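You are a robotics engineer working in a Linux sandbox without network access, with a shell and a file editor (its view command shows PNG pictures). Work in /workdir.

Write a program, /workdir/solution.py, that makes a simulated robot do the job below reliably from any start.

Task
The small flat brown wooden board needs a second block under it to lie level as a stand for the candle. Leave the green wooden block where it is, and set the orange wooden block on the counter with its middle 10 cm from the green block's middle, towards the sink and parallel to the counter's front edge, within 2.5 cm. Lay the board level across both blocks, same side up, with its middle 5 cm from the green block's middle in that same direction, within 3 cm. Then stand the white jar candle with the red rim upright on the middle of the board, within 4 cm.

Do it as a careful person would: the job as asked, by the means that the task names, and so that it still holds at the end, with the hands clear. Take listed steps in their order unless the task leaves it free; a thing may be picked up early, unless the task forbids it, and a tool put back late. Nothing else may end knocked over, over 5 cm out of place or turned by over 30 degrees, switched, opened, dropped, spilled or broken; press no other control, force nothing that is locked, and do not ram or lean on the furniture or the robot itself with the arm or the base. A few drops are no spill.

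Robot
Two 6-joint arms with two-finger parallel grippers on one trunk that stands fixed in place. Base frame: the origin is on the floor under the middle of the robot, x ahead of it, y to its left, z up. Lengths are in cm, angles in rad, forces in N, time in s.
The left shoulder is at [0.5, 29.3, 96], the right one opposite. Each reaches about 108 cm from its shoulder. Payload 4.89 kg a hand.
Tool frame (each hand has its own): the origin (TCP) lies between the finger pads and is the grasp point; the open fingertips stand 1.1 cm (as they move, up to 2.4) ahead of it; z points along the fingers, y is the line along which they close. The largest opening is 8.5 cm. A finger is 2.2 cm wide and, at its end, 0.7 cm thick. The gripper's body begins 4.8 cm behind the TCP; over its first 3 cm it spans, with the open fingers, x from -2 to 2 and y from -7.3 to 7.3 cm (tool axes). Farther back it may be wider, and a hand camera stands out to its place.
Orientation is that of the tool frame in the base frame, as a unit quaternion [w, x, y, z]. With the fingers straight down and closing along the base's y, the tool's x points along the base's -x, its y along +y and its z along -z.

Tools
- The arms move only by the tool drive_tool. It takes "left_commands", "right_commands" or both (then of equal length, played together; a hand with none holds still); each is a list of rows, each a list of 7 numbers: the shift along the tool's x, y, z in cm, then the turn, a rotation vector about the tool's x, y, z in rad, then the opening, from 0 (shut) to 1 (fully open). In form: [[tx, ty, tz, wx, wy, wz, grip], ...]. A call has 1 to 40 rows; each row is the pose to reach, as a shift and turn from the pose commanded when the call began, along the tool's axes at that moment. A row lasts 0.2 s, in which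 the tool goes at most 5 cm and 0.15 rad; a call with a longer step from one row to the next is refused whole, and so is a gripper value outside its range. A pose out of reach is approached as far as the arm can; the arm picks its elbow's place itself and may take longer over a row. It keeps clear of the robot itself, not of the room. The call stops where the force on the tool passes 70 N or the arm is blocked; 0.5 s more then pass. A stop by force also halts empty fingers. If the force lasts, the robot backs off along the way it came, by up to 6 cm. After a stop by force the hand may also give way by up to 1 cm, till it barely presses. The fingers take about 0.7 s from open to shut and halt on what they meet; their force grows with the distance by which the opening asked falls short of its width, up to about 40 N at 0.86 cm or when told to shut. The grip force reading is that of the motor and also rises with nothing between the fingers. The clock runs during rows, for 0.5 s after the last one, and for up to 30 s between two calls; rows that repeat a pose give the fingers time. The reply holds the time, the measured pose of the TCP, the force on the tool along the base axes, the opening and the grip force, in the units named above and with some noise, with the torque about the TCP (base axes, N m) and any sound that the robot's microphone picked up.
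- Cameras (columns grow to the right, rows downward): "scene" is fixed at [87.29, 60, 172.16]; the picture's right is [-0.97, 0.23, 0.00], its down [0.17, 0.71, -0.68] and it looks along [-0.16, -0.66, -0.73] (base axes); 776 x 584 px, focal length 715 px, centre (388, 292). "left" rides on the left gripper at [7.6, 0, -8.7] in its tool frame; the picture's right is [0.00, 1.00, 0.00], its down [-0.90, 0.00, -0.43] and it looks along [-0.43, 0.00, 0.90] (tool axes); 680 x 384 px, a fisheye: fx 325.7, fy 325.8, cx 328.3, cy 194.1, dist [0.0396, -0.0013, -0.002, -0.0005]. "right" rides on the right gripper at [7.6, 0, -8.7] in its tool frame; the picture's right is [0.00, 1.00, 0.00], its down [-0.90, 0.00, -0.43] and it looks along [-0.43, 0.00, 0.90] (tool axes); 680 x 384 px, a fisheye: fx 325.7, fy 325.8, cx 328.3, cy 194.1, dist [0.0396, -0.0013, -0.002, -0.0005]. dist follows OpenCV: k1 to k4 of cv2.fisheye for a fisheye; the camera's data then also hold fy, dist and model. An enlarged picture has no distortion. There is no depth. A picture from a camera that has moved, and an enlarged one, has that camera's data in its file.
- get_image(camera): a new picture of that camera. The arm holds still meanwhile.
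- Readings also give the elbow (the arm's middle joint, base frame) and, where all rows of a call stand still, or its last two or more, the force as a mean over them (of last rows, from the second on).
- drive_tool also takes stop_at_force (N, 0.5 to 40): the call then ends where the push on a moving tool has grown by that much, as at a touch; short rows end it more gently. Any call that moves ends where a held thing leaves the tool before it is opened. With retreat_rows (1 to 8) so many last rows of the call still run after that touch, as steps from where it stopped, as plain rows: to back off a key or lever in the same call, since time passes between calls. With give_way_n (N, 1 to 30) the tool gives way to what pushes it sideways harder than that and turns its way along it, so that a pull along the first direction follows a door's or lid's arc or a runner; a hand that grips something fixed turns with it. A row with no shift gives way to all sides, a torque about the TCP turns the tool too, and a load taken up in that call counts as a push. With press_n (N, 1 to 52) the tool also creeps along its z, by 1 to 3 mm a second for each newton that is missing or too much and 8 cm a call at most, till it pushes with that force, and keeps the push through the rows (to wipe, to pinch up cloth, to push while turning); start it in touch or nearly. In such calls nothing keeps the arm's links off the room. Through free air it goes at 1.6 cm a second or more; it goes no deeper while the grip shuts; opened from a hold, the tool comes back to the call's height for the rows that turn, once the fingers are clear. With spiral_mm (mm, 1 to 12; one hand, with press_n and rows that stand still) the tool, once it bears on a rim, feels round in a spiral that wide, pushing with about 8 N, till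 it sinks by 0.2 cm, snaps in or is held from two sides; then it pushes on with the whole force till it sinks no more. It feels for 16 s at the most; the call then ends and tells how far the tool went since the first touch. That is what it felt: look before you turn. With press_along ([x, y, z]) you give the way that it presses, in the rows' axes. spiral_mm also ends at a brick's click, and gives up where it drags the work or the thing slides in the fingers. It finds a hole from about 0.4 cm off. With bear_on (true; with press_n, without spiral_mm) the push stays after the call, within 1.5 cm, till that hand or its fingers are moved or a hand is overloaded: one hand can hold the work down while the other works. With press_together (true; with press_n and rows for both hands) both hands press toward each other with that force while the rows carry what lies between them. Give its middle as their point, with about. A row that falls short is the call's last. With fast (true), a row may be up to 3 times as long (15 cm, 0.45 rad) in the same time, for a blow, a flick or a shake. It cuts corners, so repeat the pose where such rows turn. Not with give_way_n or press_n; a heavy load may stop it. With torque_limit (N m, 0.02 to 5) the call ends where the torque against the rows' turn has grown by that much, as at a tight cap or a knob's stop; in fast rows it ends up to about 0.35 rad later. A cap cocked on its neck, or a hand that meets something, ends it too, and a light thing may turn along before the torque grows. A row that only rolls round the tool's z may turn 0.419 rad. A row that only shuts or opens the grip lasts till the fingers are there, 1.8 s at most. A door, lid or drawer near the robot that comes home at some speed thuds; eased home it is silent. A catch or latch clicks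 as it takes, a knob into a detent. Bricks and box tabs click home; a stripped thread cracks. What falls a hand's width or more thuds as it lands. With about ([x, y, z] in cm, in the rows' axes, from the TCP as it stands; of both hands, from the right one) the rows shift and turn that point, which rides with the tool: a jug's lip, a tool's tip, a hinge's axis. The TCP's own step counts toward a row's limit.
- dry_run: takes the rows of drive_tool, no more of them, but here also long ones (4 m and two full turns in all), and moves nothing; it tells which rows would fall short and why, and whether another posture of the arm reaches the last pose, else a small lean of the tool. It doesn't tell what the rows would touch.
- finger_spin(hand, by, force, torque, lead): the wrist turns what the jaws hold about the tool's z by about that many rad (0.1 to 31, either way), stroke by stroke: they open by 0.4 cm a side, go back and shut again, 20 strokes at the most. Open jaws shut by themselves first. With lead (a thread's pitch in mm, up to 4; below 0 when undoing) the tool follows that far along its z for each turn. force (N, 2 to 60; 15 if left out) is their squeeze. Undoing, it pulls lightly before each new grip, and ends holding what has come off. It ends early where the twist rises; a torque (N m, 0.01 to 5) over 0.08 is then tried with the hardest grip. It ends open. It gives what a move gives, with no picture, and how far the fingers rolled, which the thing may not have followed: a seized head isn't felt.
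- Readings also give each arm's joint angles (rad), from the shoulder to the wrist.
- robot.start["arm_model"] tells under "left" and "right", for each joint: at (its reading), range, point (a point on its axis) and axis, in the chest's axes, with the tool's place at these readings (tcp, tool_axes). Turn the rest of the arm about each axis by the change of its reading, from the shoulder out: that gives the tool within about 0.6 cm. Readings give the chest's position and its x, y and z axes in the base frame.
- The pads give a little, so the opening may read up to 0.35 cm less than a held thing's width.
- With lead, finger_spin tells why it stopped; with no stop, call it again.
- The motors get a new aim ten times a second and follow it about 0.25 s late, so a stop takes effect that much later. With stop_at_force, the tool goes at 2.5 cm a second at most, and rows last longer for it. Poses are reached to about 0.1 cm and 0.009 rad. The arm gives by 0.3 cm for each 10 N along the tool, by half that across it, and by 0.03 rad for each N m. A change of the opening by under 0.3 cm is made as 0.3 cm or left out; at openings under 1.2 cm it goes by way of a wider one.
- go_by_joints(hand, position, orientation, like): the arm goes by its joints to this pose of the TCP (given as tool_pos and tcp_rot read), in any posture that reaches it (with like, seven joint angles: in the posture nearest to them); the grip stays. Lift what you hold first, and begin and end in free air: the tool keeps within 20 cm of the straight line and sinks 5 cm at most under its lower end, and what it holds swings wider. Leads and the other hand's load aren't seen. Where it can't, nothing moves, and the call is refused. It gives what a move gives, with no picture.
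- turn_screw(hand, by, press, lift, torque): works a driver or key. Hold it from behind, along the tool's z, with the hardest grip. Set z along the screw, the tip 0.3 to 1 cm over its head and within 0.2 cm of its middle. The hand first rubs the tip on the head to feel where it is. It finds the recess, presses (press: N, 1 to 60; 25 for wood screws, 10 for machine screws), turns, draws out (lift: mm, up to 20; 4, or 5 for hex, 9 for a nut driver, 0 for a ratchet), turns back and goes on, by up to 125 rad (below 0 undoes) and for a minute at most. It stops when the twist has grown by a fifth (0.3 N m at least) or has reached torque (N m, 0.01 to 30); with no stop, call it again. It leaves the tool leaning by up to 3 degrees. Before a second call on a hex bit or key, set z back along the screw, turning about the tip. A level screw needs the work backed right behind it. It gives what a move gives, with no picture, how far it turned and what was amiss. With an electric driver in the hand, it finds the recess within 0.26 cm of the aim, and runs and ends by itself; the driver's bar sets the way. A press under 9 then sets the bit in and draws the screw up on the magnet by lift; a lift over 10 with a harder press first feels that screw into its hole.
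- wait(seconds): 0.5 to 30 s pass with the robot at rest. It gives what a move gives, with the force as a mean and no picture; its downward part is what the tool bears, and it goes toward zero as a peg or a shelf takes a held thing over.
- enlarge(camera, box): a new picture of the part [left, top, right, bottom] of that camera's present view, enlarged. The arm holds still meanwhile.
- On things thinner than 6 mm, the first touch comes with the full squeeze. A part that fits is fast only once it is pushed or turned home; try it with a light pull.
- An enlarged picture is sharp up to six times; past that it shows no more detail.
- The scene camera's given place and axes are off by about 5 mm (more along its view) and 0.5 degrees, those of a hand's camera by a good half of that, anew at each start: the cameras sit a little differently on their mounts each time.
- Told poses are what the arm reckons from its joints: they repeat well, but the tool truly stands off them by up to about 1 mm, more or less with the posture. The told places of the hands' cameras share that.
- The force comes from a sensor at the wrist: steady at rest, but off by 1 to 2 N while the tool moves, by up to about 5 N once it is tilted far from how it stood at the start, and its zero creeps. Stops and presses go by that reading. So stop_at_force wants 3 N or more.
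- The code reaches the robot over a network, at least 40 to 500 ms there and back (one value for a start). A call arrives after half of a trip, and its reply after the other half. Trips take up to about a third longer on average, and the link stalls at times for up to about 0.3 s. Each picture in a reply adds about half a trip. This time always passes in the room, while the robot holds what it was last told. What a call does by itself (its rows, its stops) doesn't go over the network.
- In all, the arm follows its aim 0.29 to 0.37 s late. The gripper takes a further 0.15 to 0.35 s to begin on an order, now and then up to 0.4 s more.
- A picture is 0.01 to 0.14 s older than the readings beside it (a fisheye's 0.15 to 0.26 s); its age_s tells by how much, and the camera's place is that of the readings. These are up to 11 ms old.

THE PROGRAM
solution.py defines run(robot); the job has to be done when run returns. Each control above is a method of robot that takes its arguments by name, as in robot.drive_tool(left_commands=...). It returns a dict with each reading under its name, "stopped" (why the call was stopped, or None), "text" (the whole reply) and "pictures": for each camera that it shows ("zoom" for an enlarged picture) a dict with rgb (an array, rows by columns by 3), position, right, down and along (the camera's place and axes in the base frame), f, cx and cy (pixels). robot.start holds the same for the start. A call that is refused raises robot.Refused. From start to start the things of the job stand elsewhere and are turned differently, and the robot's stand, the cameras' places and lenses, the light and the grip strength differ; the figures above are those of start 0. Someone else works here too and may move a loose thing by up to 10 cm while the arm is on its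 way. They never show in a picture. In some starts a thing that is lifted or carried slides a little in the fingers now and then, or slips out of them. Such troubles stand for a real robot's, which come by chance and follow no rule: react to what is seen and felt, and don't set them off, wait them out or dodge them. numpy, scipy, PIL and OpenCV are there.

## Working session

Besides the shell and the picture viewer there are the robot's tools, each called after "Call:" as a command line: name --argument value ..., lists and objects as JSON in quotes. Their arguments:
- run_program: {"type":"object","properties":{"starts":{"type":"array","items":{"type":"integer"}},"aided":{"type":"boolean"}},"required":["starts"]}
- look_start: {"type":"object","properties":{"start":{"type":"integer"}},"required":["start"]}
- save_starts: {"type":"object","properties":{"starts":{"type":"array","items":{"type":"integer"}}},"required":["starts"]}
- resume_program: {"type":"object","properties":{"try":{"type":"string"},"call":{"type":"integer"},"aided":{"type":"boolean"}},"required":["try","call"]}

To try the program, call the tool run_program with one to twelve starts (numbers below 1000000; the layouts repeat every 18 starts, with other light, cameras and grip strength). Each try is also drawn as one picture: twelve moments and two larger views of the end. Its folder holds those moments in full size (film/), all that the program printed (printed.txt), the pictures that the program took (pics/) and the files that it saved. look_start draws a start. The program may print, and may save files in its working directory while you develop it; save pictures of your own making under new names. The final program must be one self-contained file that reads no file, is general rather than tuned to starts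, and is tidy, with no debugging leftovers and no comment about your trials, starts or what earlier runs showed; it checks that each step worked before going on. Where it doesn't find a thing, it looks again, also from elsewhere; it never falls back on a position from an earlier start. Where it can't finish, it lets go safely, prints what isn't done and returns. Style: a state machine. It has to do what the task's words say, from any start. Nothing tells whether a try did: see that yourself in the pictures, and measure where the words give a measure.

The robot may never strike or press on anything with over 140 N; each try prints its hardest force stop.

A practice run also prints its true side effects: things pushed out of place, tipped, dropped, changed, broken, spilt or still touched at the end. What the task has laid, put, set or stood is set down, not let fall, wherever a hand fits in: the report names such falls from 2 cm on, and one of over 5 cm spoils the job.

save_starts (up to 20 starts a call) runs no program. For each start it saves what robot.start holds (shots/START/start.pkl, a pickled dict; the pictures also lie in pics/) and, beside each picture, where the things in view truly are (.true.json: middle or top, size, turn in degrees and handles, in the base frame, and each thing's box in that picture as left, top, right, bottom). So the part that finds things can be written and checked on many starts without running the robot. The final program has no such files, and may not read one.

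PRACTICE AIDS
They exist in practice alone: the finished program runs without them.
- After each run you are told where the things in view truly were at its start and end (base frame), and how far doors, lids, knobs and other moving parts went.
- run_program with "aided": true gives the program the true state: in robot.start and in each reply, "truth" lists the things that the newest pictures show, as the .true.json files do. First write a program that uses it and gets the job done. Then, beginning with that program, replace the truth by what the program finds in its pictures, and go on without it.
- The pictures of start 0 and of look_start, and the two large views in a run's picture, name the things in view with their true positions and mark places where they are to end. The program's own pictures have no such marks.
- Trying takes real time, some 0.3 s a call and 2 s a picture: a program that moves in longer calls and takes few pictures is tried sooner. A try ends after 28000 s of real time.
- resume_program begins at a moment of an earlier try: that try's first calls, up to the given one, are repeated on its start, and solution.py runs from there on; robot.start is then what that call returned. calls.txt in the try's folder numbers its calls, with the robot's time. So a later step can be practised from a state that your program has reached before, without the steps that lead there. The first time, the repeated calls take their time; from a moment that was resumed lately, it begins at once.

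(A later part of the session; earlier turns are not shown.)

```bash
cd /workdir && sed -n 1,520p solution.py
```

```text
"""Build a stand from two blocks and a board, and put the jar candle on it.

The orange block is pinched across its width.  The board is wider than the jaws, so it is drawn over the
counter's front edge and taken by its faces.  The jar is wider too and is carried by its wall.
Lengths are in cm and angles in rad, in the robot's base frame.  A pose is the six numbers x, y, z,
heading, lean and roll; see tool_axes.
"""
import itertools
import math
from collections import Counter
from dataclasses import dataclass, replace
from operator import itemgetter

import cv2
import numpy as np
from scipy.sparse import coo_matrix
from scipy.sparse.csgraph import dijkstra
from scipy.spatial.transform import Rotation

# The room.
COUNTER_Z = 91.0
CABINET_Z = 129.5            # underside of the wall cabinets
CABINET_DEPTH = 30.0         # their doors, from the counter's front edge
EDGE_TRIM = 0.1              # metal strip in front of the yellow top

# The things: length, width and height.
SIZE = {"green": (8.0, 4.0, 4.0), "orange": (8.0, 4.0, 4.0),
        "board": (17.4, 8.9, 1.3), "candle": (10.8, 10.8, 12.5)}
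RIM_RADIUS = 5.3
BLOCK_TOP = COUNTER_Z + SIZE["green"][2]
STAND_TOP = BLOCK_TOP + SIZE["board"][2]

# The job.
BLOCK_OFFSET, BOARD_OFFSET = 10.0, 5.0
TOLERANCE = {"orange": 1.5, "board": 2.0, "candle": 3.0}
BASES = {"green": [COUNTER_Z], "orange": [COUNTER_Z],
         "board": [COUNTER_Z, BLOCK_TOP], "candle": [COUNTER_Z, STAND_TOP]}
OVERHANG = 4.8               # of the board over the edge, to take it by its faces
MAX_ASKEW = 0.45             # of the board against the way into the counter, for the same
NOSE_DOWN = np.array([0, 0, 1.4, 0, -0.175, 0])     # of the held board: keeps the gripper's body off the counter
BOARD_RISE = 1.8             # over the blocks
CANDLE_RISES = (3.5, 2.8, 2.0)                      # over the board
CARRY_LIFT = 1.5             # loads travel low, so that one that slips has no way to fall
MAX_VISITS = 14              # to any one state
MAX_REPEATS = 3              # of any one setback

# The hand.
FULL_WIDTH = 8.5
HOLDING_WIDTH = {"orange": (3.3, 5.8), "board": (0.8, 1.9), "candle": (0.2, 2.0)}
RELEASE_WIDTH = {"orange": 6.8, "board": 5.4, "candle": 4.2}
STANDOFF = {"orange": 5.5, "board": 6.5, "candle": 7.5}
PINCH_WIDTH = 7.2            # to come down over the block
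PAIR_WIDTH = 4.7             # between two fingertips that push side by side
SHUT_WIDTH = 1.3             # of fingers that push with their back
CAMERA = np.array([7.6, 0.0, -8.7])
LEVEL = math.pi / 2          # lean and roll of a hand that closes up and down

UP = np.array([0.0, 0.0, 1.0])
BARRED = 100.0               # the cost from which on an option won't do


class Setback(Exception):
    """A step did not work out."""


def best(options, complaint):
    """The rest of the option whose first item, its cost, is least."""
    cost, *choice = min(options, key=itemgetter(0), default=[BARRED])
    if cost >= BARRED:
        raise Setback(complaint)
    return choice


def least_cost(options):
    return min(option[0] for option in options)


def crowding(room, least):
    """The cost of a lack of room."""
    return 4 * max(-room, 0) + BARRED * (room < least)


# ---------------------------------------------------------------- geometry

def norm(v):
    return float(np.linalg.norm(v))


def gap(first, second):
    """Distance as seen from above."""
    return norm(first[:2] - second[:2])


def wrap(angle, period=2 * math.pi):
    return (angle + period / 2) % period - period / 2


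def direction(yaw):
    return np.array([math.cos(yaw), math.sin(yaw), 0.0])


def at_height(point, z):
    return np.array([point[0], point[1], z])


def turn(angle):
    return Rotation.from_rotvec(angle * UP).as_matrix()


def make_pose(position, heading, lean, roll=0.0):
    return np.array([*position, heading, lean, roll], float)


def shifted(pose, shift):
    return pose + np.concatenate([shift, np.zeros(3)])


def fingertip(width):
    """How far the fingertips stand ahead of the TCP."""
    return 2.4 - 1.3 * (width / FULL_WIDTH) ** 2


def tool_axes(poses):
    """Fingers point down, then lean towards the heading.  Without roll they close level and across it."""
    return Rotation.from_euler("ZYZ", poses[..., 3:] * [1, -1, 1] + [0, math.pi, 0]).as_matrix()


def at_level(pose, z):
    return make_pose(at_height(pose, z), *pose[3:])


def backed_off(pose, distance):
    """The pose drawn back along the fingers; a rolled hand keeps its height."""
    return shifted(pose, -distance * (direction(pose[3]) if pose[5] else tool_axes(pose)[:, 2]))


def subdivide(poses, step, turn_step=0.12):
    """The poses, with more between them so that no step is longer than given."""
    fine = [poses[0]]
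    for start, end in zip(poses, poses[1:]):
        count = max(norm((end - start)[:3]) / step, np.abs(end - start)[3:].sum() / turn_step, 1)
        fine.extend(np.linspace(start, end, math.ceil(count) + 1)[1:])
    return np.array(fine)


@dataclass
class Thing:
    """One of the job's things; foot is the middle of its underside and yaw the way of its length."""
    name: str
    foot: np.ndarray
    yaw: float = 0.0
    seen: float = 1.0

    @property
    def top(self):
        return self.foot[2] + SIZE[self.name][2]

    def corners(self):
        length, width, _ = SIZE[self.name]
        along, across = direction(self.yaw) * length / 2, direction(self.yaw + math.pi / 2) * width / 2
        return self.foot + np.array([along + across, along - across, -along - across, -along + across])

    def slant(self, eye):
        """The tangent of the angle from the vertical under which an eye sees the thing's top."""
        return gap(self.foot, eye) / max(eye[2] - self.top, 1e-3)

    def skin(self):
        """Points spread over the thing's sides."""
        if self.name == "candle":
            outline = [self.foot + SIZE["candle"][0] / 2 * direction(a) for a in np.radians(range(0, 360, 24))]
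        else:
            corners = self.corners()
            outline = np.linspace(corners, np.roll(corners, 1, 0), 5, endpoint=False).reshape(-1, 3)
        return np.vstack([outline, outline + SIZE[self.name][2] * UP])

    def distance(self, points):
        """Signed distance of points from the thing's surface."""
        length, width, height = SIZE[self.name]
        offset = points - self.foot
        above = np.abs(offset[..., 2] - height / 2) - height / 2
        if self.name == "candle":
            return box_distance(np.hypot(offset[..., 0], offset[..., 1]) - width / 2, above)
        return box_distance(np.abs(offset @ direction(self.yaw)) - length / 2,
                            np.abs(offset @ direction(self.yaw + math.pi / 2)) - width / 2, above)


def box_distance(*gaps):
    """Signed distance from a box, given the gap to it along each of its axes."""
    gaps = np.array(gaps)
    return np.sqrt((np.maximum(gaps, 0) ** 2).sum(0)) + np.minimum(gaps.max(0), 0)


@dataclass
class Edge:
    """The counter's front edge; heading points into the counter, and the sink lies to the left of that."""
    point: np.ndarray
    heading: float

    @property
    def inward(self):
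        return direction(self.heading)

    @property
    def sinkward(self):
        return direction(self.heading + math.pi / 2)

    def depth(self, points):
        return (points - self.point) @ self.inward

    def along(self, points):
        return (points - self.point) @ self.sinkward

    def place(self, depth, along, z):
        return at_height(self.point + depth * self.inward + along * self.sinkward, z)


# ------------------------------------------------------------------ vision

class Grid:
    """A raster laid on a level plane: columns run along x and rows along y."""

    def __init__(self, low, high, z, step):
        self.low, self.z, self.step = np.array(low[:2], float), z, step
        x, y = np.meshgrid(np.arange(low[0], high[0], step), np.arange(low[1], high[1], step))
        self.points = np.stack([x, y, np.full_like(x, z)], -1)

    @classmethod
    def around(cls, point, half, z, step):
        return cls(point[:2] - half, point[:2] + half, z, step)

    @classmethod
    def workspace(cls, z, step):
        return cls((40, -75), (125, 65), z, step)

    def point(self, column, row):
        return at_height(self.low + self.step * np.array([column, row]), self.z)


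class View:
    """One picture, sorted into the colours that matter, with the means to find things in it."""

    def __init__(self, picture):
        self.picture = picture
        self.eye = np.asarray(picture["position"], float)
        rgb = cv2.GaussianBlur(picture["rgb"].astype(np.float32), (0, 0), 0.7)
        red, green, blue = rgb[..., 0], rgb[..., 1], rgb[..., 2]
        hue = (green - blue) / np.maximum(red - blue, 1)
        saturation = (red - blue) / np.maximum(red, 1)
        # Bright colours come out paler and yellower, so the limits follow the brightness.
        yellow = hue > 0.48 + 0.12 * (np.maximum(red - 100, 0) / 155) ** 1.5
        vivid = saturation > 0.90 - 0.0013 * red
        yellow &= ~((red > 248) & (saturation > 0.62) & (hue < 0.72))
        warm = ~yellow & (hue > 0.2) & (red > 30)
        masks = {
            "counter": yellow & (hue < 1.05) & (saturation > 0.62 - 0.0016 * red) & (red > 30),
            "orange": warm & vivid,
            "board": warm & ~vivid & (saturation > 0.56 - 0.0017 * red),
            "green": (green > 1.15 * red + 2) & (green > 1.6 * blue + 4),
            "reddish": (hue < 0.44) & (saturation > 0.2),
            "redness": np.log((red + 8) / (green + 8)),
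            "picture": np.ones(red.shape, bool),
        }
        self.masks = {name: mask.astype(np.float32) for name, mask in masks.items()}

    def swing(self, rotation, pivot):
        """Reckon from now on as if the world had been turned about the pivot: a tilted thing can be made level."""
        self.eye = pivot + rotation @ (self.eye - pivot)
        self.picture = self.picture | {axis: rotation @ self.picture[axis] for axis in ("right", "down", "along")}

    def pixels(self, points):
        camera, offset = self.picture, points - self.eye
        x, y, z = (offset @ np.asarray(camera[axis]) for axis in ("right", "down", "along"))
        if camera.get("model") == "fisheye":
            radius = np.maximum(np.hypot(x, y), 1e-6)
            angle = np.minimum(np.arctan2(radius, z), 1.5)
            scale = angle * np.polyval([*camera["dist"][::-1], 1], angle ** 2) / radius
        else:
            scale = 1 / np.maximum(z, 1e-3)
        return (camera["cx"] + camera["f"] * x * scale,
                camera["cy"] + camera.get("fy", camera["f"]) * y * scale)

    def sample(self, grid, *names):
        """The named masks as they fall on the grid."""
        u, v = (np.clip(c, -10, 5000).astype(np.float32) for c in self.pixels(grid.points))
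        return [cv2.remap(self.masks[name], u, v, cv2.INTER_LINEAR) for name in names]

    def cast(self, points, z):
        """Where the lines of sight through the points meet a level plane."""
        ray = points - self.eye
        return self.eye + ray * ((z - self.eye[2]) / ray[..., 2])[..., None]

    def find_edge(self):
        """Fit a line to where the yellow top begins, seen from the robot."""
        grid = Grid.workspace(COUNTER_Z, 0.2)
        top, shown = self.sample(grid, "counter", "picture")
        solid = cv2.morphologyEx((top > 0.5).astype(np.uint8), cv2.MORPH_OPEN, np.ones((5, 11), np.uint8))
        rows = np.arange(len(solid))
        first = solid.argmax(1)
        valid = (first > 5) & (shown[rows, np.maximum(first - 5, 0)] > 0.9)
        x, y = grid.points[rows, first][valid, :2].T
        on_line = np.zeros(0, bool)
        for i, j in itertools.combinations(range(0, len(x), 20), 2):
            slope = (x[j] - x[i]) / (y[j] - y[i])
            near = np.abs(x[i] + slope * (y - y[i]) - x) < 0.4
            if abs(slope) < 0.6 and near.sum() > on_line.sum():
                on_line = near
        if on_line.sum() * grid.step < 25:
            return None
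        slope, start = np.polyfit(y[on_line], x[on_line], 1)
        return Edge(np.array([start - grid.step / 2 - EDGE_TRIM, 0.0, COUNTER_Z]), -math.atan(slope))

    def find(self, name, base, edge, near=None):
        """The thing, taken to stand at height base: anywhere on the counter, or within 15 cm of near."""
        top = base + SIZE[name][2]
        if self.eye[2] < top + 3:
            return None
        grid = Grid.workspace(top, 0.4) if near is None else Grid.around(near, 24, top, 0.4)
        colour = self.red_lines(grid) if name == "candle" else self.sample(grid, name)[0]
        depth = edge.depth(grid.points)
        colour *= (depth > (-3 if name == "candle" else -0.5)) & (depth < 52)
        if name == "candle":
            likeness, fit = self.ring_match(colour, grid.step), self.fit_rim
        else:
            size = int(SIZE[name][1] / grid.step) | 1
            likeness, fit = cv2.blur(colour, (size, size)), self.fit_box
        found = []
        for _ in range(3):
            _, peak, _, spot = cv2.minMaxLoc(likeness)
            if peak < 0.2:
                break
            found.append(fit(name, at_height(grid.point(*spot), base)))
            cv2.circle(likeness, spot, int(0.7 * SIZE[name][0] / grid.step), 0, -1)
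        found = [thing for thing in found if thing and -1 < edge.depth(thing.foot) < 48
                 and (near is None or gap(thing.foot, near) < 15)]
        return max(found, key=lambda thing: thing.seen, default=None)

    def bears_out(self, thing, edge):
        """Whether the thing is still in its place, as far as this view can tell; part of it is enough."""
        if self.eye[2] < thing.top + 3:
            return True
        if thing.name == "candle":
            seen = self.find(thing.name, thing.foot[2], edge, thing.foot)
            return seen is not None and gap(seen.foot, thing.foot) < 1 + 0.4 * thing.slant(self.eye)
        step, half = 0.2, 70
        own, bare = self.sample(Grid.around(thing.foot, half * step + 1e-6, thing.top, step), thing.name, "counter")
        core = self.silhouette(thing, step, half) > min(1.2 + 0.3 * thing.slant(self.eye), 1.7)
        return own[core].mean() > 0.1 and bare[core].sum() < 0.1 * own[core].sum()

    def silhouette(self, thing, step, half):
        """How far each point lies inside the box's outline, as an image about the middle of its top."""
        corners = thing.corners()
        lower = self.cast(corners + UP * 0.4, thing.top)
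        outline = np.vstack([corners, lower])[:, :2] - thing.foot[:2]
        hull = cv2.convexHull(outline.astype(np.float32))[:, 0]
        x, y = np.meshgrid(*[step * np.arange(-half, half + 1, dtype=np.float32)] * 2)
        inside = np.full(x.shape, np.inf, np.float32)
        for start, end in zip(hull, np.roll(hull, -1, 0)):
            dx, dy = (end - start) / max(norm(end - start), 1e-6)
            inside = np.minimum(inside, dx * (y - start[1]) - dy * (x - start[0]))
        return inside

    def fit_box(self, name, foot):
        """Place the box's outline so that it covers its own colour and none of the bare counter."""
        length, width, height = SIZE[name]
        thing = Thing(name, foot)
        slant = gap(foot, self.eye) / (self.eye[2] - foot[2])
        reach = math.hypot(length, width) / 2 + min(height * slant, 12) + 1.5
        for step, search, turns in ((0.4, 0.5 * length, np.radians(np.arange(-90, 90, 6))),
                                    (0.2, 1.6, np.radians(np.arange(-8, 9, 2))),
                                    (0.1, 1.2, np.radians(np.arange(-2, 3, 1)))):
            half, slack = int(reach / step), int(search / step)
            grid = Grid.around(thing.foot, (half + slack) * step + 1e-6, thing.top, step)
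            own, bare = self.sample(grid, name, "counter")
            evidence = 1.05 * own - bare - 0.05
            shapes = [np.clip((self.silhouette(replace(thing, yaw=thing.yaw + t), step, half) + 0.1) / 0.5, 0, 1)
                      for t in turns]
            area = np.mean([shape.sum() for shape in shapes])
            scores = np.array([cv2.matchTemplate(evidence, shape, cv2.TM_CCORR) for shape in shapes]) / area
            k, rows, columns = np.nonzero(scores >= scores.max() - 0.003)
            spread = step * math.hypot(np.ptp(rows), np.ptp(columns))
            if np.ptp(turns[k]) > 1.0:
                k = k[:1]
            thing = Thing(name, at_height(grid.point(columns.mean() + half, rows.mean() + half), foot[2]),
                          wrap(thing.yaw + turns[k].mean(), math.pi))
        own, bare = self.sample(Grid.around(thing.foot, half * step + 1e-6, thing.top, step), name, "counter")
        inside = self.silhouette(thing, step, half)
        core, halo = inside > 0.5, (inside < -0.4) & (inside > -1.2)
        seen, misfit = own[core].mean(), bare[core].mean() + own[halo].mean() / 2
        if seen < 0.3 or misfit > 0.15 or spread > 1.2:
            return None
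        return replace(thing, seen=float(seen - misfit))

    def red_lines(self, grid):
        """Where the grid crosses something red and narrow."""
        redness, reddish = self.sample(grid, "redness", "reddish")
        size = int(2.0 / grid.step) | 1
        ridge = cv2.morphologyEx(redness, cv2.MORPH_TOPHAT, np.ones((size, size), np.uint8))
        nearby = cv2.dilate(ridge, np.ones((size // 2, size // 2), np.uint8))
        return ((ridge > 0.1) & (ridge > 0.6 * nearby) & (reddish > 0.4)).astype(np.float32)

    @staticmethod
    def ring_match(red, step):
        """How much of a rim-sized red ring, with no red just inside it, lies about each point."""
        half = int(RIM_RADIUS / step) + 3
        radius = step * np.hypot(*np.mgrid[-half:half + 1, -half:half + 1])
        ring, inner = np.abs(radius - RIM_RADIUS) < 0.4, np.abs(radius - 0.7 * RIM_RADIUS) < 0.6
        kernel = (ring / ring.sum() - inner / inner.sum()).astype(np.float32)
        return cv2.filter2D(cv2.dilate(red, np.ones((2, 2))), -1, kernel, borderType=cv2.BORDER_CONSTANT)

    def fit_rim(self, name, foot):
        """Fit a circle to the red rim; it has its true size only if the jar stands upright at that height."""
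        grid = Grid.around(foot, 8, foot[2] + SIZE[name][2] - 0.1, 0.1)
        points = grid.points[self.red_lines(grid) > 0][:, :2]
        middle, radius = foot[:2], RIM_RADIUS
        for band in (1.0, 0.8, 0.6, 0.5):
            rim = points[np.abs(np.linalg.norm(points - middle, axis=1) - radius) < band]
            if len(rim) < 60:
                return None
            fit = np.linalg.lstsq(np.column_stack([2 * rim, np.ones(len(rim))]), (rim ** 2).sum(1), rcond=None)[0]
            middle, radius = fit[:2], math.sqrt(fit[2] + fit[:2] @ fit[:2])
        offset = rim - middle
        true = np.abs(np.linalg.norm(offset, axis=1) - radius) < 0.15
        sectors = np.histogram(np.arctan2(offset[true, 1], offset[true, 0]), 36, (-math.pi, math.pi))[0]
        seen = float((sectors > 5).mean())
        if seen < 0.5 or abs(radius - RIM_RADIUS) > 0.35:
            return None
        return Thing(name, at_height(middle, foot[2]), 0.0, seen)




# ---------------------------------------------------------------- the arms

class Hand:
    """One arm with its gripper: where it can go, how much room it takes, and the calls that move it."""

    def __init__(self, robot, name):
        self.robot, self.name = robot, name
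        self.side = 1 if name == "left" else -1
        self.home = make_pose((40, 42 * self.side, 120), 0.0, 0.0)
        self.opening = FULL_WIDTH
        self.note(robot.start)
        heading = math.atan2(-self.axes[0, 1], self.axes[1, 1])
        self.pose = make_pose(self.position, heading, math.asin(self.axes[:, 2] @ direction(heading)))

        model, turning = robot.start["arm_model"][name], [0, 1, 3, 4, 5, 6]
        points, axes, self.limits = (np.array(model[key])[turning] for key in ("point", "axis", "range"))
        wrist = points[4] + axes[4] * ((points[5] - points[4]) @ axes[4])
        self.shoulder = points[0] + robot.start["chest position"]
        self.offset = (wrist - points[0]) @ axes[1]
        self.upper_arm, self.forearm, self.link = (
            norm(np.cross(end - start, axes[1])) for start, end in zip(points[1:4], [points[2], points[3], wrist]))
        self.length = norm(model["tcp"] - wrist)

    def note(self, reply):
        self.position = np.array(reply[f"{self.name}_tool_pos"], float)
        self.axes = Rotation.from_quat(np.roll(reply[f"{self.name}_tcp_rot"], -1)).as_matrix()
        self.width = reply[f"{self.name}_gripper_width"]

    def posture(self, poses):
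        """Joint angles, spare reach, and points along the arm.

        A rolled hand is held with the wrist flipped, which keeps the forearm above the counter.
        """
        axes, flipped = tool_axes(poses), poses[:, 5] != 0
        wrist = poses[:, :3] - self.length * axes[..., 2]
        x, y, _ = (wrist - self.shoulder).T
        pan = np.arctan2(y, x) - np.arcsin(np.clip(self.offset / np.hypot(x, y), -1, 1))
        ahead = np.stack([np.cos(pan), np.sin(pan), 0 * pan], -1)
        across = np.cross(UP, ahead)
        link = np.cross(axes[..., 2], across) * np.where(flipped, -1, 1)[:, None]
        link /= np.maximum(np.linalg.norm(link, axis=1, keepdims=True), 1e-9)
        knuckle = wrist - self.link * link

        def angle(vector, cosine_axis, sine_axis):
            return np.arctan2((vector * sine_axis).sum(-1), (vector * cosine_axis).sum(-1))

        span = np.linalg.norm(np.cross(knuckle - self.shoulder, across), axis=1)
        upper, fore = self.upper_arm, self.forearm
        bend = np.arccos(np.clip((span ** 2 - upper ** 2 - fore ** 2) / (2 * upper * fore), -1, 1))
        lift = angle(knuckle - self.shoulder, UP, ahead) - np.arctan2(fore * np.sin(bend), upper + fore * np.cos(bend))
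        pitch = lift + bend + angle(link, ahead, UP)
        swing = math.pi / 2 + self.side * angle(axes[..., 2], np.cross(across, link), across)
        twist = pan - poses[:, 3] + poses[:, 5] - math.pi * flipped
        twist += wrap(angle(link, -axes[..., 0], axes[..., 1]) - twist)
        middle = self.limits[3].mean()
        joints = np.stack([-self.side * pan, lift, bend, middle + wrap(pitch - middle), wrap(swing),
                           -self.side * twist], -1)
        to_limit = np.minimum(joints - self.limits[:, 0], self.limits[:, 1] - joints).min(1)
        spare = np.minimum(20 * (to_limit - 0.12), 3 * (upper + fore - 0.5 - span))

        elbow = self.shoulder + upper * (np.sin(lift)[:, None] * ahead + np.cos(lift)[:, None] * UP)
        forearm = np.linspace(elbow, knuckle - self.offset * across, 5)[2:]
        return joints, spare, np.stack([*forearm, knuckle - 2 * link, wrist - 2 * axes[..., 2]], 1)

    def bulk(self, poses, width, load=()):
        """Spheres that cover the hand, its load and the arm: centres and radii, and the spare reach."""
        finger = [(width / 2 + 0.4, fingertip(width) - 1.1, 1.1), (width / 2 + 0.7, -1.3, 1.2),
                  (width / 3 + 2.2, -3.8, 1.5), (width / 9 + 4.2, -6.9, 2.0), (1.5, -6.9, 2.1)]
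        spheres = np.array([*((0, sign * y, z, radius) for y, z, radius in finger for sign in (-1, 1)),
                            (*CAMERA, 2.2), (5, 0, -11, 2.2), (-4, 0, -8.5, 2.5), (0, 0, -12, 4.3), (0, 0, -19, 4.3),
                            *((*point, 0) for point in load)])
        _, spare, arm = self.posture(poses)
        centres = poses[:, None, :3] + spheres[:, :3] @ tool_axes(poses).transpose(0, 2, 1)
        return np.hstack([centres, arm]), np.append(spheres[:, 3], [5.0] * arm.shape[1]), spare

    def drive(self, *poses, step=3.0, **options):
        """Go through the poses, by step a row.  Tells whether the hand got there without being stopped."""
        way = subdivide([self.pose, *poses], step)
        way = np.vstack([way, way[-1:]])
        for first in range(0, len(way) - 1, 40):
            part = way[first:first + 41]
            turns = Rotation.from_matrix(self.axes.T @ tool_axes(part)).as_rotvec()
            rows = np.column_stack([(part[:, :3] - self.position) @ self.axes, turns,
                                    np.full(len(part), self.opening / FULL_WIDTH)])
            reply = self.robot.drive_tool(**{f"{self.name}_commands": rows[1:].tolist()}, **options)
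            self.note(reply)
            passed = subdivide(part, step, 0.02)
            nearest = Rotation.from_matrix(self.axes.T @ tool_axes(passed)).magnitude().argmin()
            self.pose = make_pose(self.position, *(passed[nearest] if reply["stopped"] else part[-1])[3:])
```

```bash
cd /workdir && sed -n 520,900p solution.py
```

```text
            self.pose = make_pose(self.position, *(passed[nearest] if reply["stopped"] else part[-1])[3:])
            if reply["stopped"]:
                return False
        return True

    def move(self, *poses, step=3.0):
        if not self.drive(*poses, step=step) or norm(self.position - poses[-1][:3]) > 1.5:
            raise Setback(f"the {self.name} hand was held up on its way")

    def feel(self, pose, force, step=0.5):
        """Go slowly towards the pose until the hand meets something; tells whether it did."""
        return not self.drive(pose, step=step, stop_at_force=force)

    def grip(self, *openings):
        """Set the fingers to one opening after the other."""
        rows = [[0, 0, 0, 0, 0, 0, opening / FULL_WIDTH] for opening in (*openings, openings[-1])]
        self.opening = openings[-1]
        self.note(self.robot.drive_tool(**{f"{self.name}_commands": rows}))

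    def flip_to(self, pose):
        """Change the wrist's posture, in free air."""
        joints = self.posture(pose[None])[0][0]
        self.note(self.robot.go_by_joints(
            hand=self.name, position=pose[:3].tolist(), like=np.insert(joints, 2, 0).tolist(),
            orientation=np.roll(Rotation.from_matrix(tool_axes(pose)).as_quat(), 1).tolist()))
        if Rotation.from_matrix(self.axes.T @ tool_axes(pose)).magnitude() > 0.1:
            raise Setback(f"the {self.name} wrist did not turn over")
        self.pose = make_pose(self.position, *pose[3:])


@dataclass
class Grasp:
    """A thing, the pose in which a hand takes hold of it, where it is to go, and the fingers' opening on it."""
    hand: Hand
    pose: np.ndarray
    thing: Thing
    goal: Thing = None
    width: float = None

    def delivery(self):
        """The hand's pose that puts the thing at its goal."""
        swing = wrap(self.goal.yaw - self.thing.yaw, math.pi)
        position = self.goal.foot + turn(swing) @ (self.pose[:3] - self.thing.foot)
        return make_pose(position, self.pose[3] + swing, *self.pose[4:])

    def resting(self, base):
        """The thing as it stands under the hand now."""
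        pose = self.hand.pose
        return Thing(self.thing.name, at_height(self.carried(pose), base), self.thing.yaw + pose[3] - self.pose[3])

    def carried(self, poses):
        """Where the thing's foot is at these poses of the hand."""
        return poses[..., :3] + tool_axes(poses) @ ((self.thing.foot - self.pose[:3]) @ tool_axes(self.pose))

    def load(self):
        """The thing's outline in the tool frame."""
        return (self.thing.skin() - self.pose[:3]) @ tool_axes(self.pose)


class Room:
    """What is known of the counter and the things on it, and ways for a hand between them."""

    def __init__(self):
        self.edge = None
        self.things = {}
        self.unfit = None        # points where no thing is to be slid: off the counter, in the sink, on clutter

    def chart(self, views):
        grid = Grid.workspace(COUNTER_Z, 1.0)
        bare = np.max([view.sample(grid, "counter")[0] for view in views], 0) > 0.5
        taken = np.min([thing.distance(grid.points) for thing in self.things.values()], 0) < 2.5
        self.unfit = grid.points[~bare & ~taken] + 0.1 * UP

    def unfit_area(self, thing):
        return int((thing.distance(self.unfit) < 0).sum())

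    def clearance(self, hand, poses, width, grasp=None, touching=()):
        """For each pose, the room to spare beyond the safety margins; negative where it won't do."""
        centres, radii, spare = hand.bulk(np.asarray(poses), width, grasp.load() if grasp else ())
        depth, z = self.edge.depth(centres), centres[..., 2]
        bulky = radii > 1.15      # all but the fingertips and the load, which may come right down to the counter
        gaps = np.minimum(8 * (box_distance(-depth - bulky, z - COUNTER_Z) - radii - 0.4 * bulky + 0.01),
                          box_distance(CABINET_DEPTH - depth, CABINET_Z - z) - radii - 2.0)
        for name, thing in self.things.items():
            if name not in touching and not (grasp and name == grasp.thing.name):
                gaps = np.minimum(gaps, thing.distance(centres) - radii - 0.8)
        return np.minimum(gaps.min(1), spare)

    def exposure(self, feet):
        """How far a load is out of the open middle of the counter: by the edge, or among what stands at the back."""
        depth = self.edge.depth(feet)
        return np.maximum(7 - depth, 0) + 0.5 * np.maximum(depth - 26, 0)

    def staging(self, grasp, high, z):
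        """A pose at level z beside the stand, from which the load can rise and pass over to the high pose."""
        hand, options = grasp.hand, []
        for angle, distance in itertools.product(np.radians(range(0, 360, 20)), range(8, 24, 2)):
            above = shifted(high, distance * direction(angle))
            low = at_level(above, z)
            room = self.clearance(hand, subdivide([low, above, high], 2), hand.width, grasp)
            cost = distance + 0.2 * gap(hand.pose, low) + 2 * self.exposure(grasp.carried(low))
            options.append((cost + 4 * max(1 - room[0], 0) + 3 * crowding(room.min(), -0.5), low))
        return best(options, f"no way to bring the {grasp.thing.name} over the stand")[0]

    def route(self, hand, goal, grasp=None):
        """The cheapest way to the goal: short, well clear of things and, with a load, low over the counter."""
        start, width = hand.pose, max(hand.width, hand.opening)
        least = min(0.0, *self.clearance(hand, [start, goal], width, grasp)) - 0.05
        lowest = min(start[2], goal[2])

        def toll(poses):
            room = self.clearance(hand, poses, width, grasp)
            risk = np.maximum(2.5 - room, 0)
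            if grasp:
                risk += 0.6 * (poses[:, 2] - lowest) + self.exposure(grasp.carried(poses))
            return np.where(room < least, np.inf, 1 + risk)

        def length(step):
            return np.linalg.norm(step * [1, 1, 1, 10, 10, 10], axis=-1) + 1e-6

        def expense(poses):
            poses = subdivide(poses, 1.0)
            tolls = toll(poses)
            return length(np.diff(poses, axis=0)) @ (tolls[1:] + tolls[:-1]) / 2

        if expense([start, goal]) < 1.3 * length(goal - start):
            return [goal]
        low, high = np.minimum(start, goal), np.maximum(start, goal)
        spans = (np.arange(min(low[0], 42), high[0] + 4, 3), np.arange(low[1] - 18, high[1] + 19, 3),
                 np.arange(lowest, 122, 4))
        ticks = [np.unique([*span, start[i], goal[i]]) for i, span in enumerate(spans)]
        shares = np.linspace(0, 1, 1 + math.ceil(np.abs(goal - start)[3:].sum() / 0.6))
        lattice = np.stack(np.meshgrid(*ticks, shares, indexing="ij"), -1)
        index = np.arange(lattice[..., 0].size).reshape(lattice.shape[:-1])
        lattice = lattice.reshape(-1, 4)
        nodes = np.hstack([lattice[:, :3], start[3:] + lattice[:, 3:] * (goal - start)[3:]])
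        tolls = toll(nodes)
        tails, heads = (np.concatenate([np.delete(index, end, axis).ravel() for axis in range(4)]) for end in (-1, 0))
        costs = length(nodes[heads] - nodes[tails]) * (tolls[heads] + tolls[tails])
        usable = np.isfinite(costs)
        graph = coo_matrix((costs[usable], (tails[usable], heads[usable])), (len(nodes),) * 2)
        node, target = length(nodes - start).argmin(), length(nodes - goal).argmin()
        following = dijkstra(graph, directed=False, indices=target, return_predecessors=True)[1]
        steps = [start]
        while node != target:
            node = following[node]
            if node < 0:
                raise Setback(f"the {hand.name} hand has no free way")
            steps.append(nodes[node])

        # Straighten the lattice's staircase wherever that comes cheaper.
        way, here = [], 0
        pieces = [min(expense(pair), 10 * length(pair[1] - pair[0])) for pair in zip(steps, steps[1:])]
        while here < len(steps) - 1:
            here = next(far for far in range(len(steps) - 1, here, -1)
                        if far == here + 1 or expense([steps[here], steps[far]]) <= 1.01 * sum(pieces[here:far]))
            way.append(steps[here])
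        return way or [goal]


# ----------------------------------------------------------------- the job

class Job:
    """The state machine.  Each state is a method that returns the next state, or None at the end."""

    def __init__(self, robot):
        self.robot = robot
        self.left, self.right = self.hands = Hand(robot, "left"), Hand(robot, "right")
        self.room = Room()
        self.things = self.room.things
        self.grasp = None        # what a hand holds now
        self.doubted = None      # the thing that the latest last look did not bear out
        self.scene_error = None  # how far off the scene camera sees the blocks
        self.done = []

    def run(self):
        state, visits, setbacks = self.survey, Counter(), Counter()
        while state and visits[state.__name__] < MAX_VISITS:
            visits[state.__name__] += 1
            try:
                state = state()
            except (Setback, self.robot.Refused) as trouble:
                print(f"{state.__name__}: {trouble}")
                setbacks[str(trouble)] += 1
                state = self.recover if setbacks[str(trouble)] <= MAX_REPEATS else None
        self.finish()

    # Looking.

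    def view(self, camera):
        return View(self.robot.get_image(camera=camera)["pictures"][camera])

    def look(self, view, *wanted):
        """The wanted things that the view shows.  Also notes others that have clearly been moved."""
        found = {}
        for name in SIZE:
            known = self.things.get(name)
            if name not in wanted and (not known or self.grasp and name == self.grasp.thing.name):
                continue
            bases = [known.foot[2]] if known else []
            if name in wanted and known and known.slant(view.eye) < 1:
                bases = BASES[name]
            sightings = [view.find(name, base, self.room.edge, known.foot) for base in bases]
            if name in wanted and not any(sightings):
                sightings = [view.find(name, COUNTER_Z, self.room.edge)]
            thing = max(filter(None, sightings), key=lambda sighting: sighting.seen, default=None)
            if thing and name in wanted and thing.seen > 0.6:
                found[name] = self.things[name] = thing
            elif thing and known and thing.seen > 0.85 and thing.slant(view.eye) < 2 \
                    and gap(thing.foot, known.foot) > 2 + thing.slant(view.eye):
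                self.things[name] = thing
        return found

    def overview(self, hand, along=22, swing=0.0):
        """A view of the counter from high over its edge."""
        edge = self.room.edge
        self.travel(hand, make_pose(edge.place(0, along * hand.side, 122), edge.heading + swing * hand.side, 0.3))
        return self.view(hand.name)

    def look_around(self, *wanted):
        """Search the whole counter, from more places for as long as something is missing."""
        found = self.look(self.view("scene"), *wanted)
        for along, swing in ((22, 0.0), (40, -0.5), (8, 0.4)):
            for hand in self.hands:
                found |= self.look(self.overview(hand, along, swing), *wanted)
            if len(found) == len(wanted):
                return
        raise Setback("not found: " + ", ".join(name for name in wanted if name not in found))

    def viewpoint(self, thing, tried):
        """The hand and pose for a close, steep and open view of the thing, away from those tried."""
        target = at_height(thing.foot, thing.top)
        heading, lean, distance = np.array(list(itertools.product(
            np.radians(range(-210, 211, 30)), (-0.9, -0.7, -0.5, -0.3, 0.0, 0.25, 0.5), (17, 24, 32)))).T
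        poses = np.column_stack([np.zeros((len(lean), 3)), heading, lean, 0 * lean])
        axes = tool_axes(poses)
        sights = axes @ [-math.sin(0.3), 0, math.cos(0.3)]
        eyes = target - distance[:, None] * sights
        poses[:, :3] = eyes - axes @ CAMERA
        costs = 4 * np.abs(lean + 0.3) + np.abs(distance - 24) / 5
        lines = np.linspace(eyes[:, None], thing.corners() + (thing.top - thing.foot[2]) * UP, 12)
        for other in self.things.values():
            if other.top > thing.top:
                costs += 2 * (other.distance(lines) < 0).any(0).sum(1)
        for pose in tried:
            costs += 5 * (np.linalg.norm((poses - pose) * [1, 1, 1, 10, 10, 0], axis=1) < 14)
        options = []
        for hand in self.hands:
            room = self.room.clearance(hand, poses, FULL_WIDTH)
            total = (costs + 0.6 * np.abs(poses[:, 3] - hand.pose[3]) + 0.02 * gap(hand.pose, target)
                     + 0.3 * np.maximum(3 - room, 0) + np.where(room < 0, np.inf, 0))
            options.append((total.min(), hand, poses[total.argmin()]))
        return best(options, f"no view of the {thing.name}")

    def locate(self, name):
        """Measure the thing from close by; if it isn't there, look from elsewhere and then everywhere."""
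        tried = []
        for attempt in range(5):
            if attempt == 2:
                self.look_around(name)
            aim = self.things[name]
            hand, pose = self.viewpoint(aim, tried)
            self.travel(hand, pose)
            if hand.opening < FULL_WIDTH:
                hand.grip(FULL_WIDTH)
            if not self.look(self.view(hand.name), name):
                tried.append(pose)
            elif gap(self.things[name].foot, aim.foot) < 4:
                return self.things[name]
        raise Setback(f"the {name} can't be made out")

    def has_moved(self, hand, thing):
        """A last look before touching the thing.  Measuring it in the same place again overrules this look."""
        if self.doubted and self.doubted.name == thing.name and gap(self.doubted.foot, thing.foot) < 1:
            return False
        if self.view(hand.name).bears_out(thing, self.room.edge):
            return False
        self.doubted = thing
        return True

    def align_scene(self):
        """Compare where the scene camera sees the blocks with where they were measured."""
        view, errors = self.view("scene"), []
        self.look(view)
        for block in (self.things["green"], self.things["orange"]):
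            seen = view.find(block.name, COUNTER_Z, self.room.edge, block.foot)
            if seen and seen.seen > 0.85:
                errors.append(seen.foot - block.foot)
        if errors:
            self.scene_error = np.mean(errors, 0)

    def track_board(self):
        """Note where the held board lies in the fingers, by the scene camera; tells how far it has slid."""
        if self.scene_error is None:
            return 0.0
        grasp, pose, view = self.grasp, self.grasp.hand.pose, self.view("scene")
        expected = grasp.carried(pose) + self.scene_error
        view.swing(tool_axes(make_pose(pose[:3], pose[3], LEVEL, LEVEL)) @ tool_axes(pose).T, expected)
        seen = view.find("board", expected[2], self.room.edge, expected)
        if not seen or seen.seen < 0.7 or not 0.6 < gap(seen.foot, expected) < 5:
            return 0.0
        shift = turn(grasp.pose[3] - pose[3]) @ (seen.foot - expected)
        grasp.thing = replace(grasp.thing, foot=grasp.thing.foot + shift)
        return norm(shift)

    # Moving.

    def travel(self, hand, goal):
        """Bring the hand to a pose in free air, with the other one out of its way."""
        if goal is not hand.home:
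            self.park(self.right if hand is self.left else self.left)
        if hand.pose[5] != goal[5]:
            edge = self.room.edge
            stations = [make_pose(edge.place(-17.5, 15, 114), edge.heading, 0.5),
                        make_pose(edge.place(-11.5, 19, 110), edge.heading, LEVEL, LEVEL)]
            before, after = stations if goal[5] else stations[::-1]
            self.travel(hand, before)
            hand.flip_to(after)
        if self.grasp and self.grasp.hand is hand:
            self.carry(*self.room.route(hand, goal, self.grasp))
        else:
            hand.move(*self.room.route(hand, goal), step=3.5)

    def park(self, hand):
        if norm(hand.pose - hand.home) > 1.5:
            self.travel(hand, hand.home)

    def is_holding(self):
        narrowest, widest = HOLDING_WIDTH[self.grasp.thing.name]
        return narrowest < self.grasp.hand.width < widest

    def check_hold(self):
        if not self.is_holding():
            raise Setback(f"the {self.grasp.thing.name} is not in the fingers")

    def close(self, grasp):
        grasp.hand.grip(0.0)
        self.grasp = replace(grasp, pose=grasp.hand.pose, width=grasp.hand.width)
        self.check_hold()

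    def carry(self, *poses, step=2.0):
        arrived = self.grasp.hand.drive(*poses, step=step)
        self.check_hold()
        if not arrived or norm(self.grasp.hand.position - poses[-1][:3]) > 1.5:
            raise Setback(f"the {self.grasp.thing.name} was held up on its way")

    def lift(self):
        """Raise the load a little, having seen that nothing has been put in its way."""
        self.look(self.view("scene"))
        self.carry(shifted(self.grasp.hand.pose, CARRY_LIFT * UP), step=0.75)

    def lower(self, z, force=5):
        """Lower the load until it bears on something, at most to this level; tells whether it did."""
        touched = self.grasp.hand.feel(at_level(self.grasp.hand.pose, z), force, step=0.3)
        self.check_hold()
        return touched

    def release(self, base):
        """Open gently, note where the thing should now be, and withdraw."""
        grasp, self.grasp = self.grasp, None
        hand, name = grasp.hand, grasp.thing.name
        self.things[name] = grasp.resting(base)
        hand.grip(*np.linspace(hand.width + 0.8, max(RELEASE_WIDTH[name], hand.width + 1), 5).clip(0, FULL_WIDTH))
        hand.drive(backed_off(hand.pose, STANDOFF[name]), step=1.0)

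    def slide(self, grasp, start):
        """Put the fingertips down behind a thing and slide it over the counter, unless it has been moved."""
        hand, thing = grasp.hand, grasp.thing
        hover = backed_off(start, STANDOFF[thing.name])
        hand.grip(grasp.width)
        self.travel(hand, hover)
        if self.has_moved(hand, thing):
            return
        met = hand.feel(start, 5) and hand.pose[2] > start[2] + 0.4
        if met or self.has_moved(hand, thing):
            hand.move(hover, step=1.0)
            return
        blocked = not hand.drive(grasp.pose, grasp.delivery(), step=0.5, stop_at_force=12)
        self.things[thing.name] = grasp.resting(COUNTER_Z)
        clear = hand.pose + (start - grasp.pose) / 2
        hand.drive(clear, backed_off(clear, STANDOFF[thing.name]), step=1.0)
```

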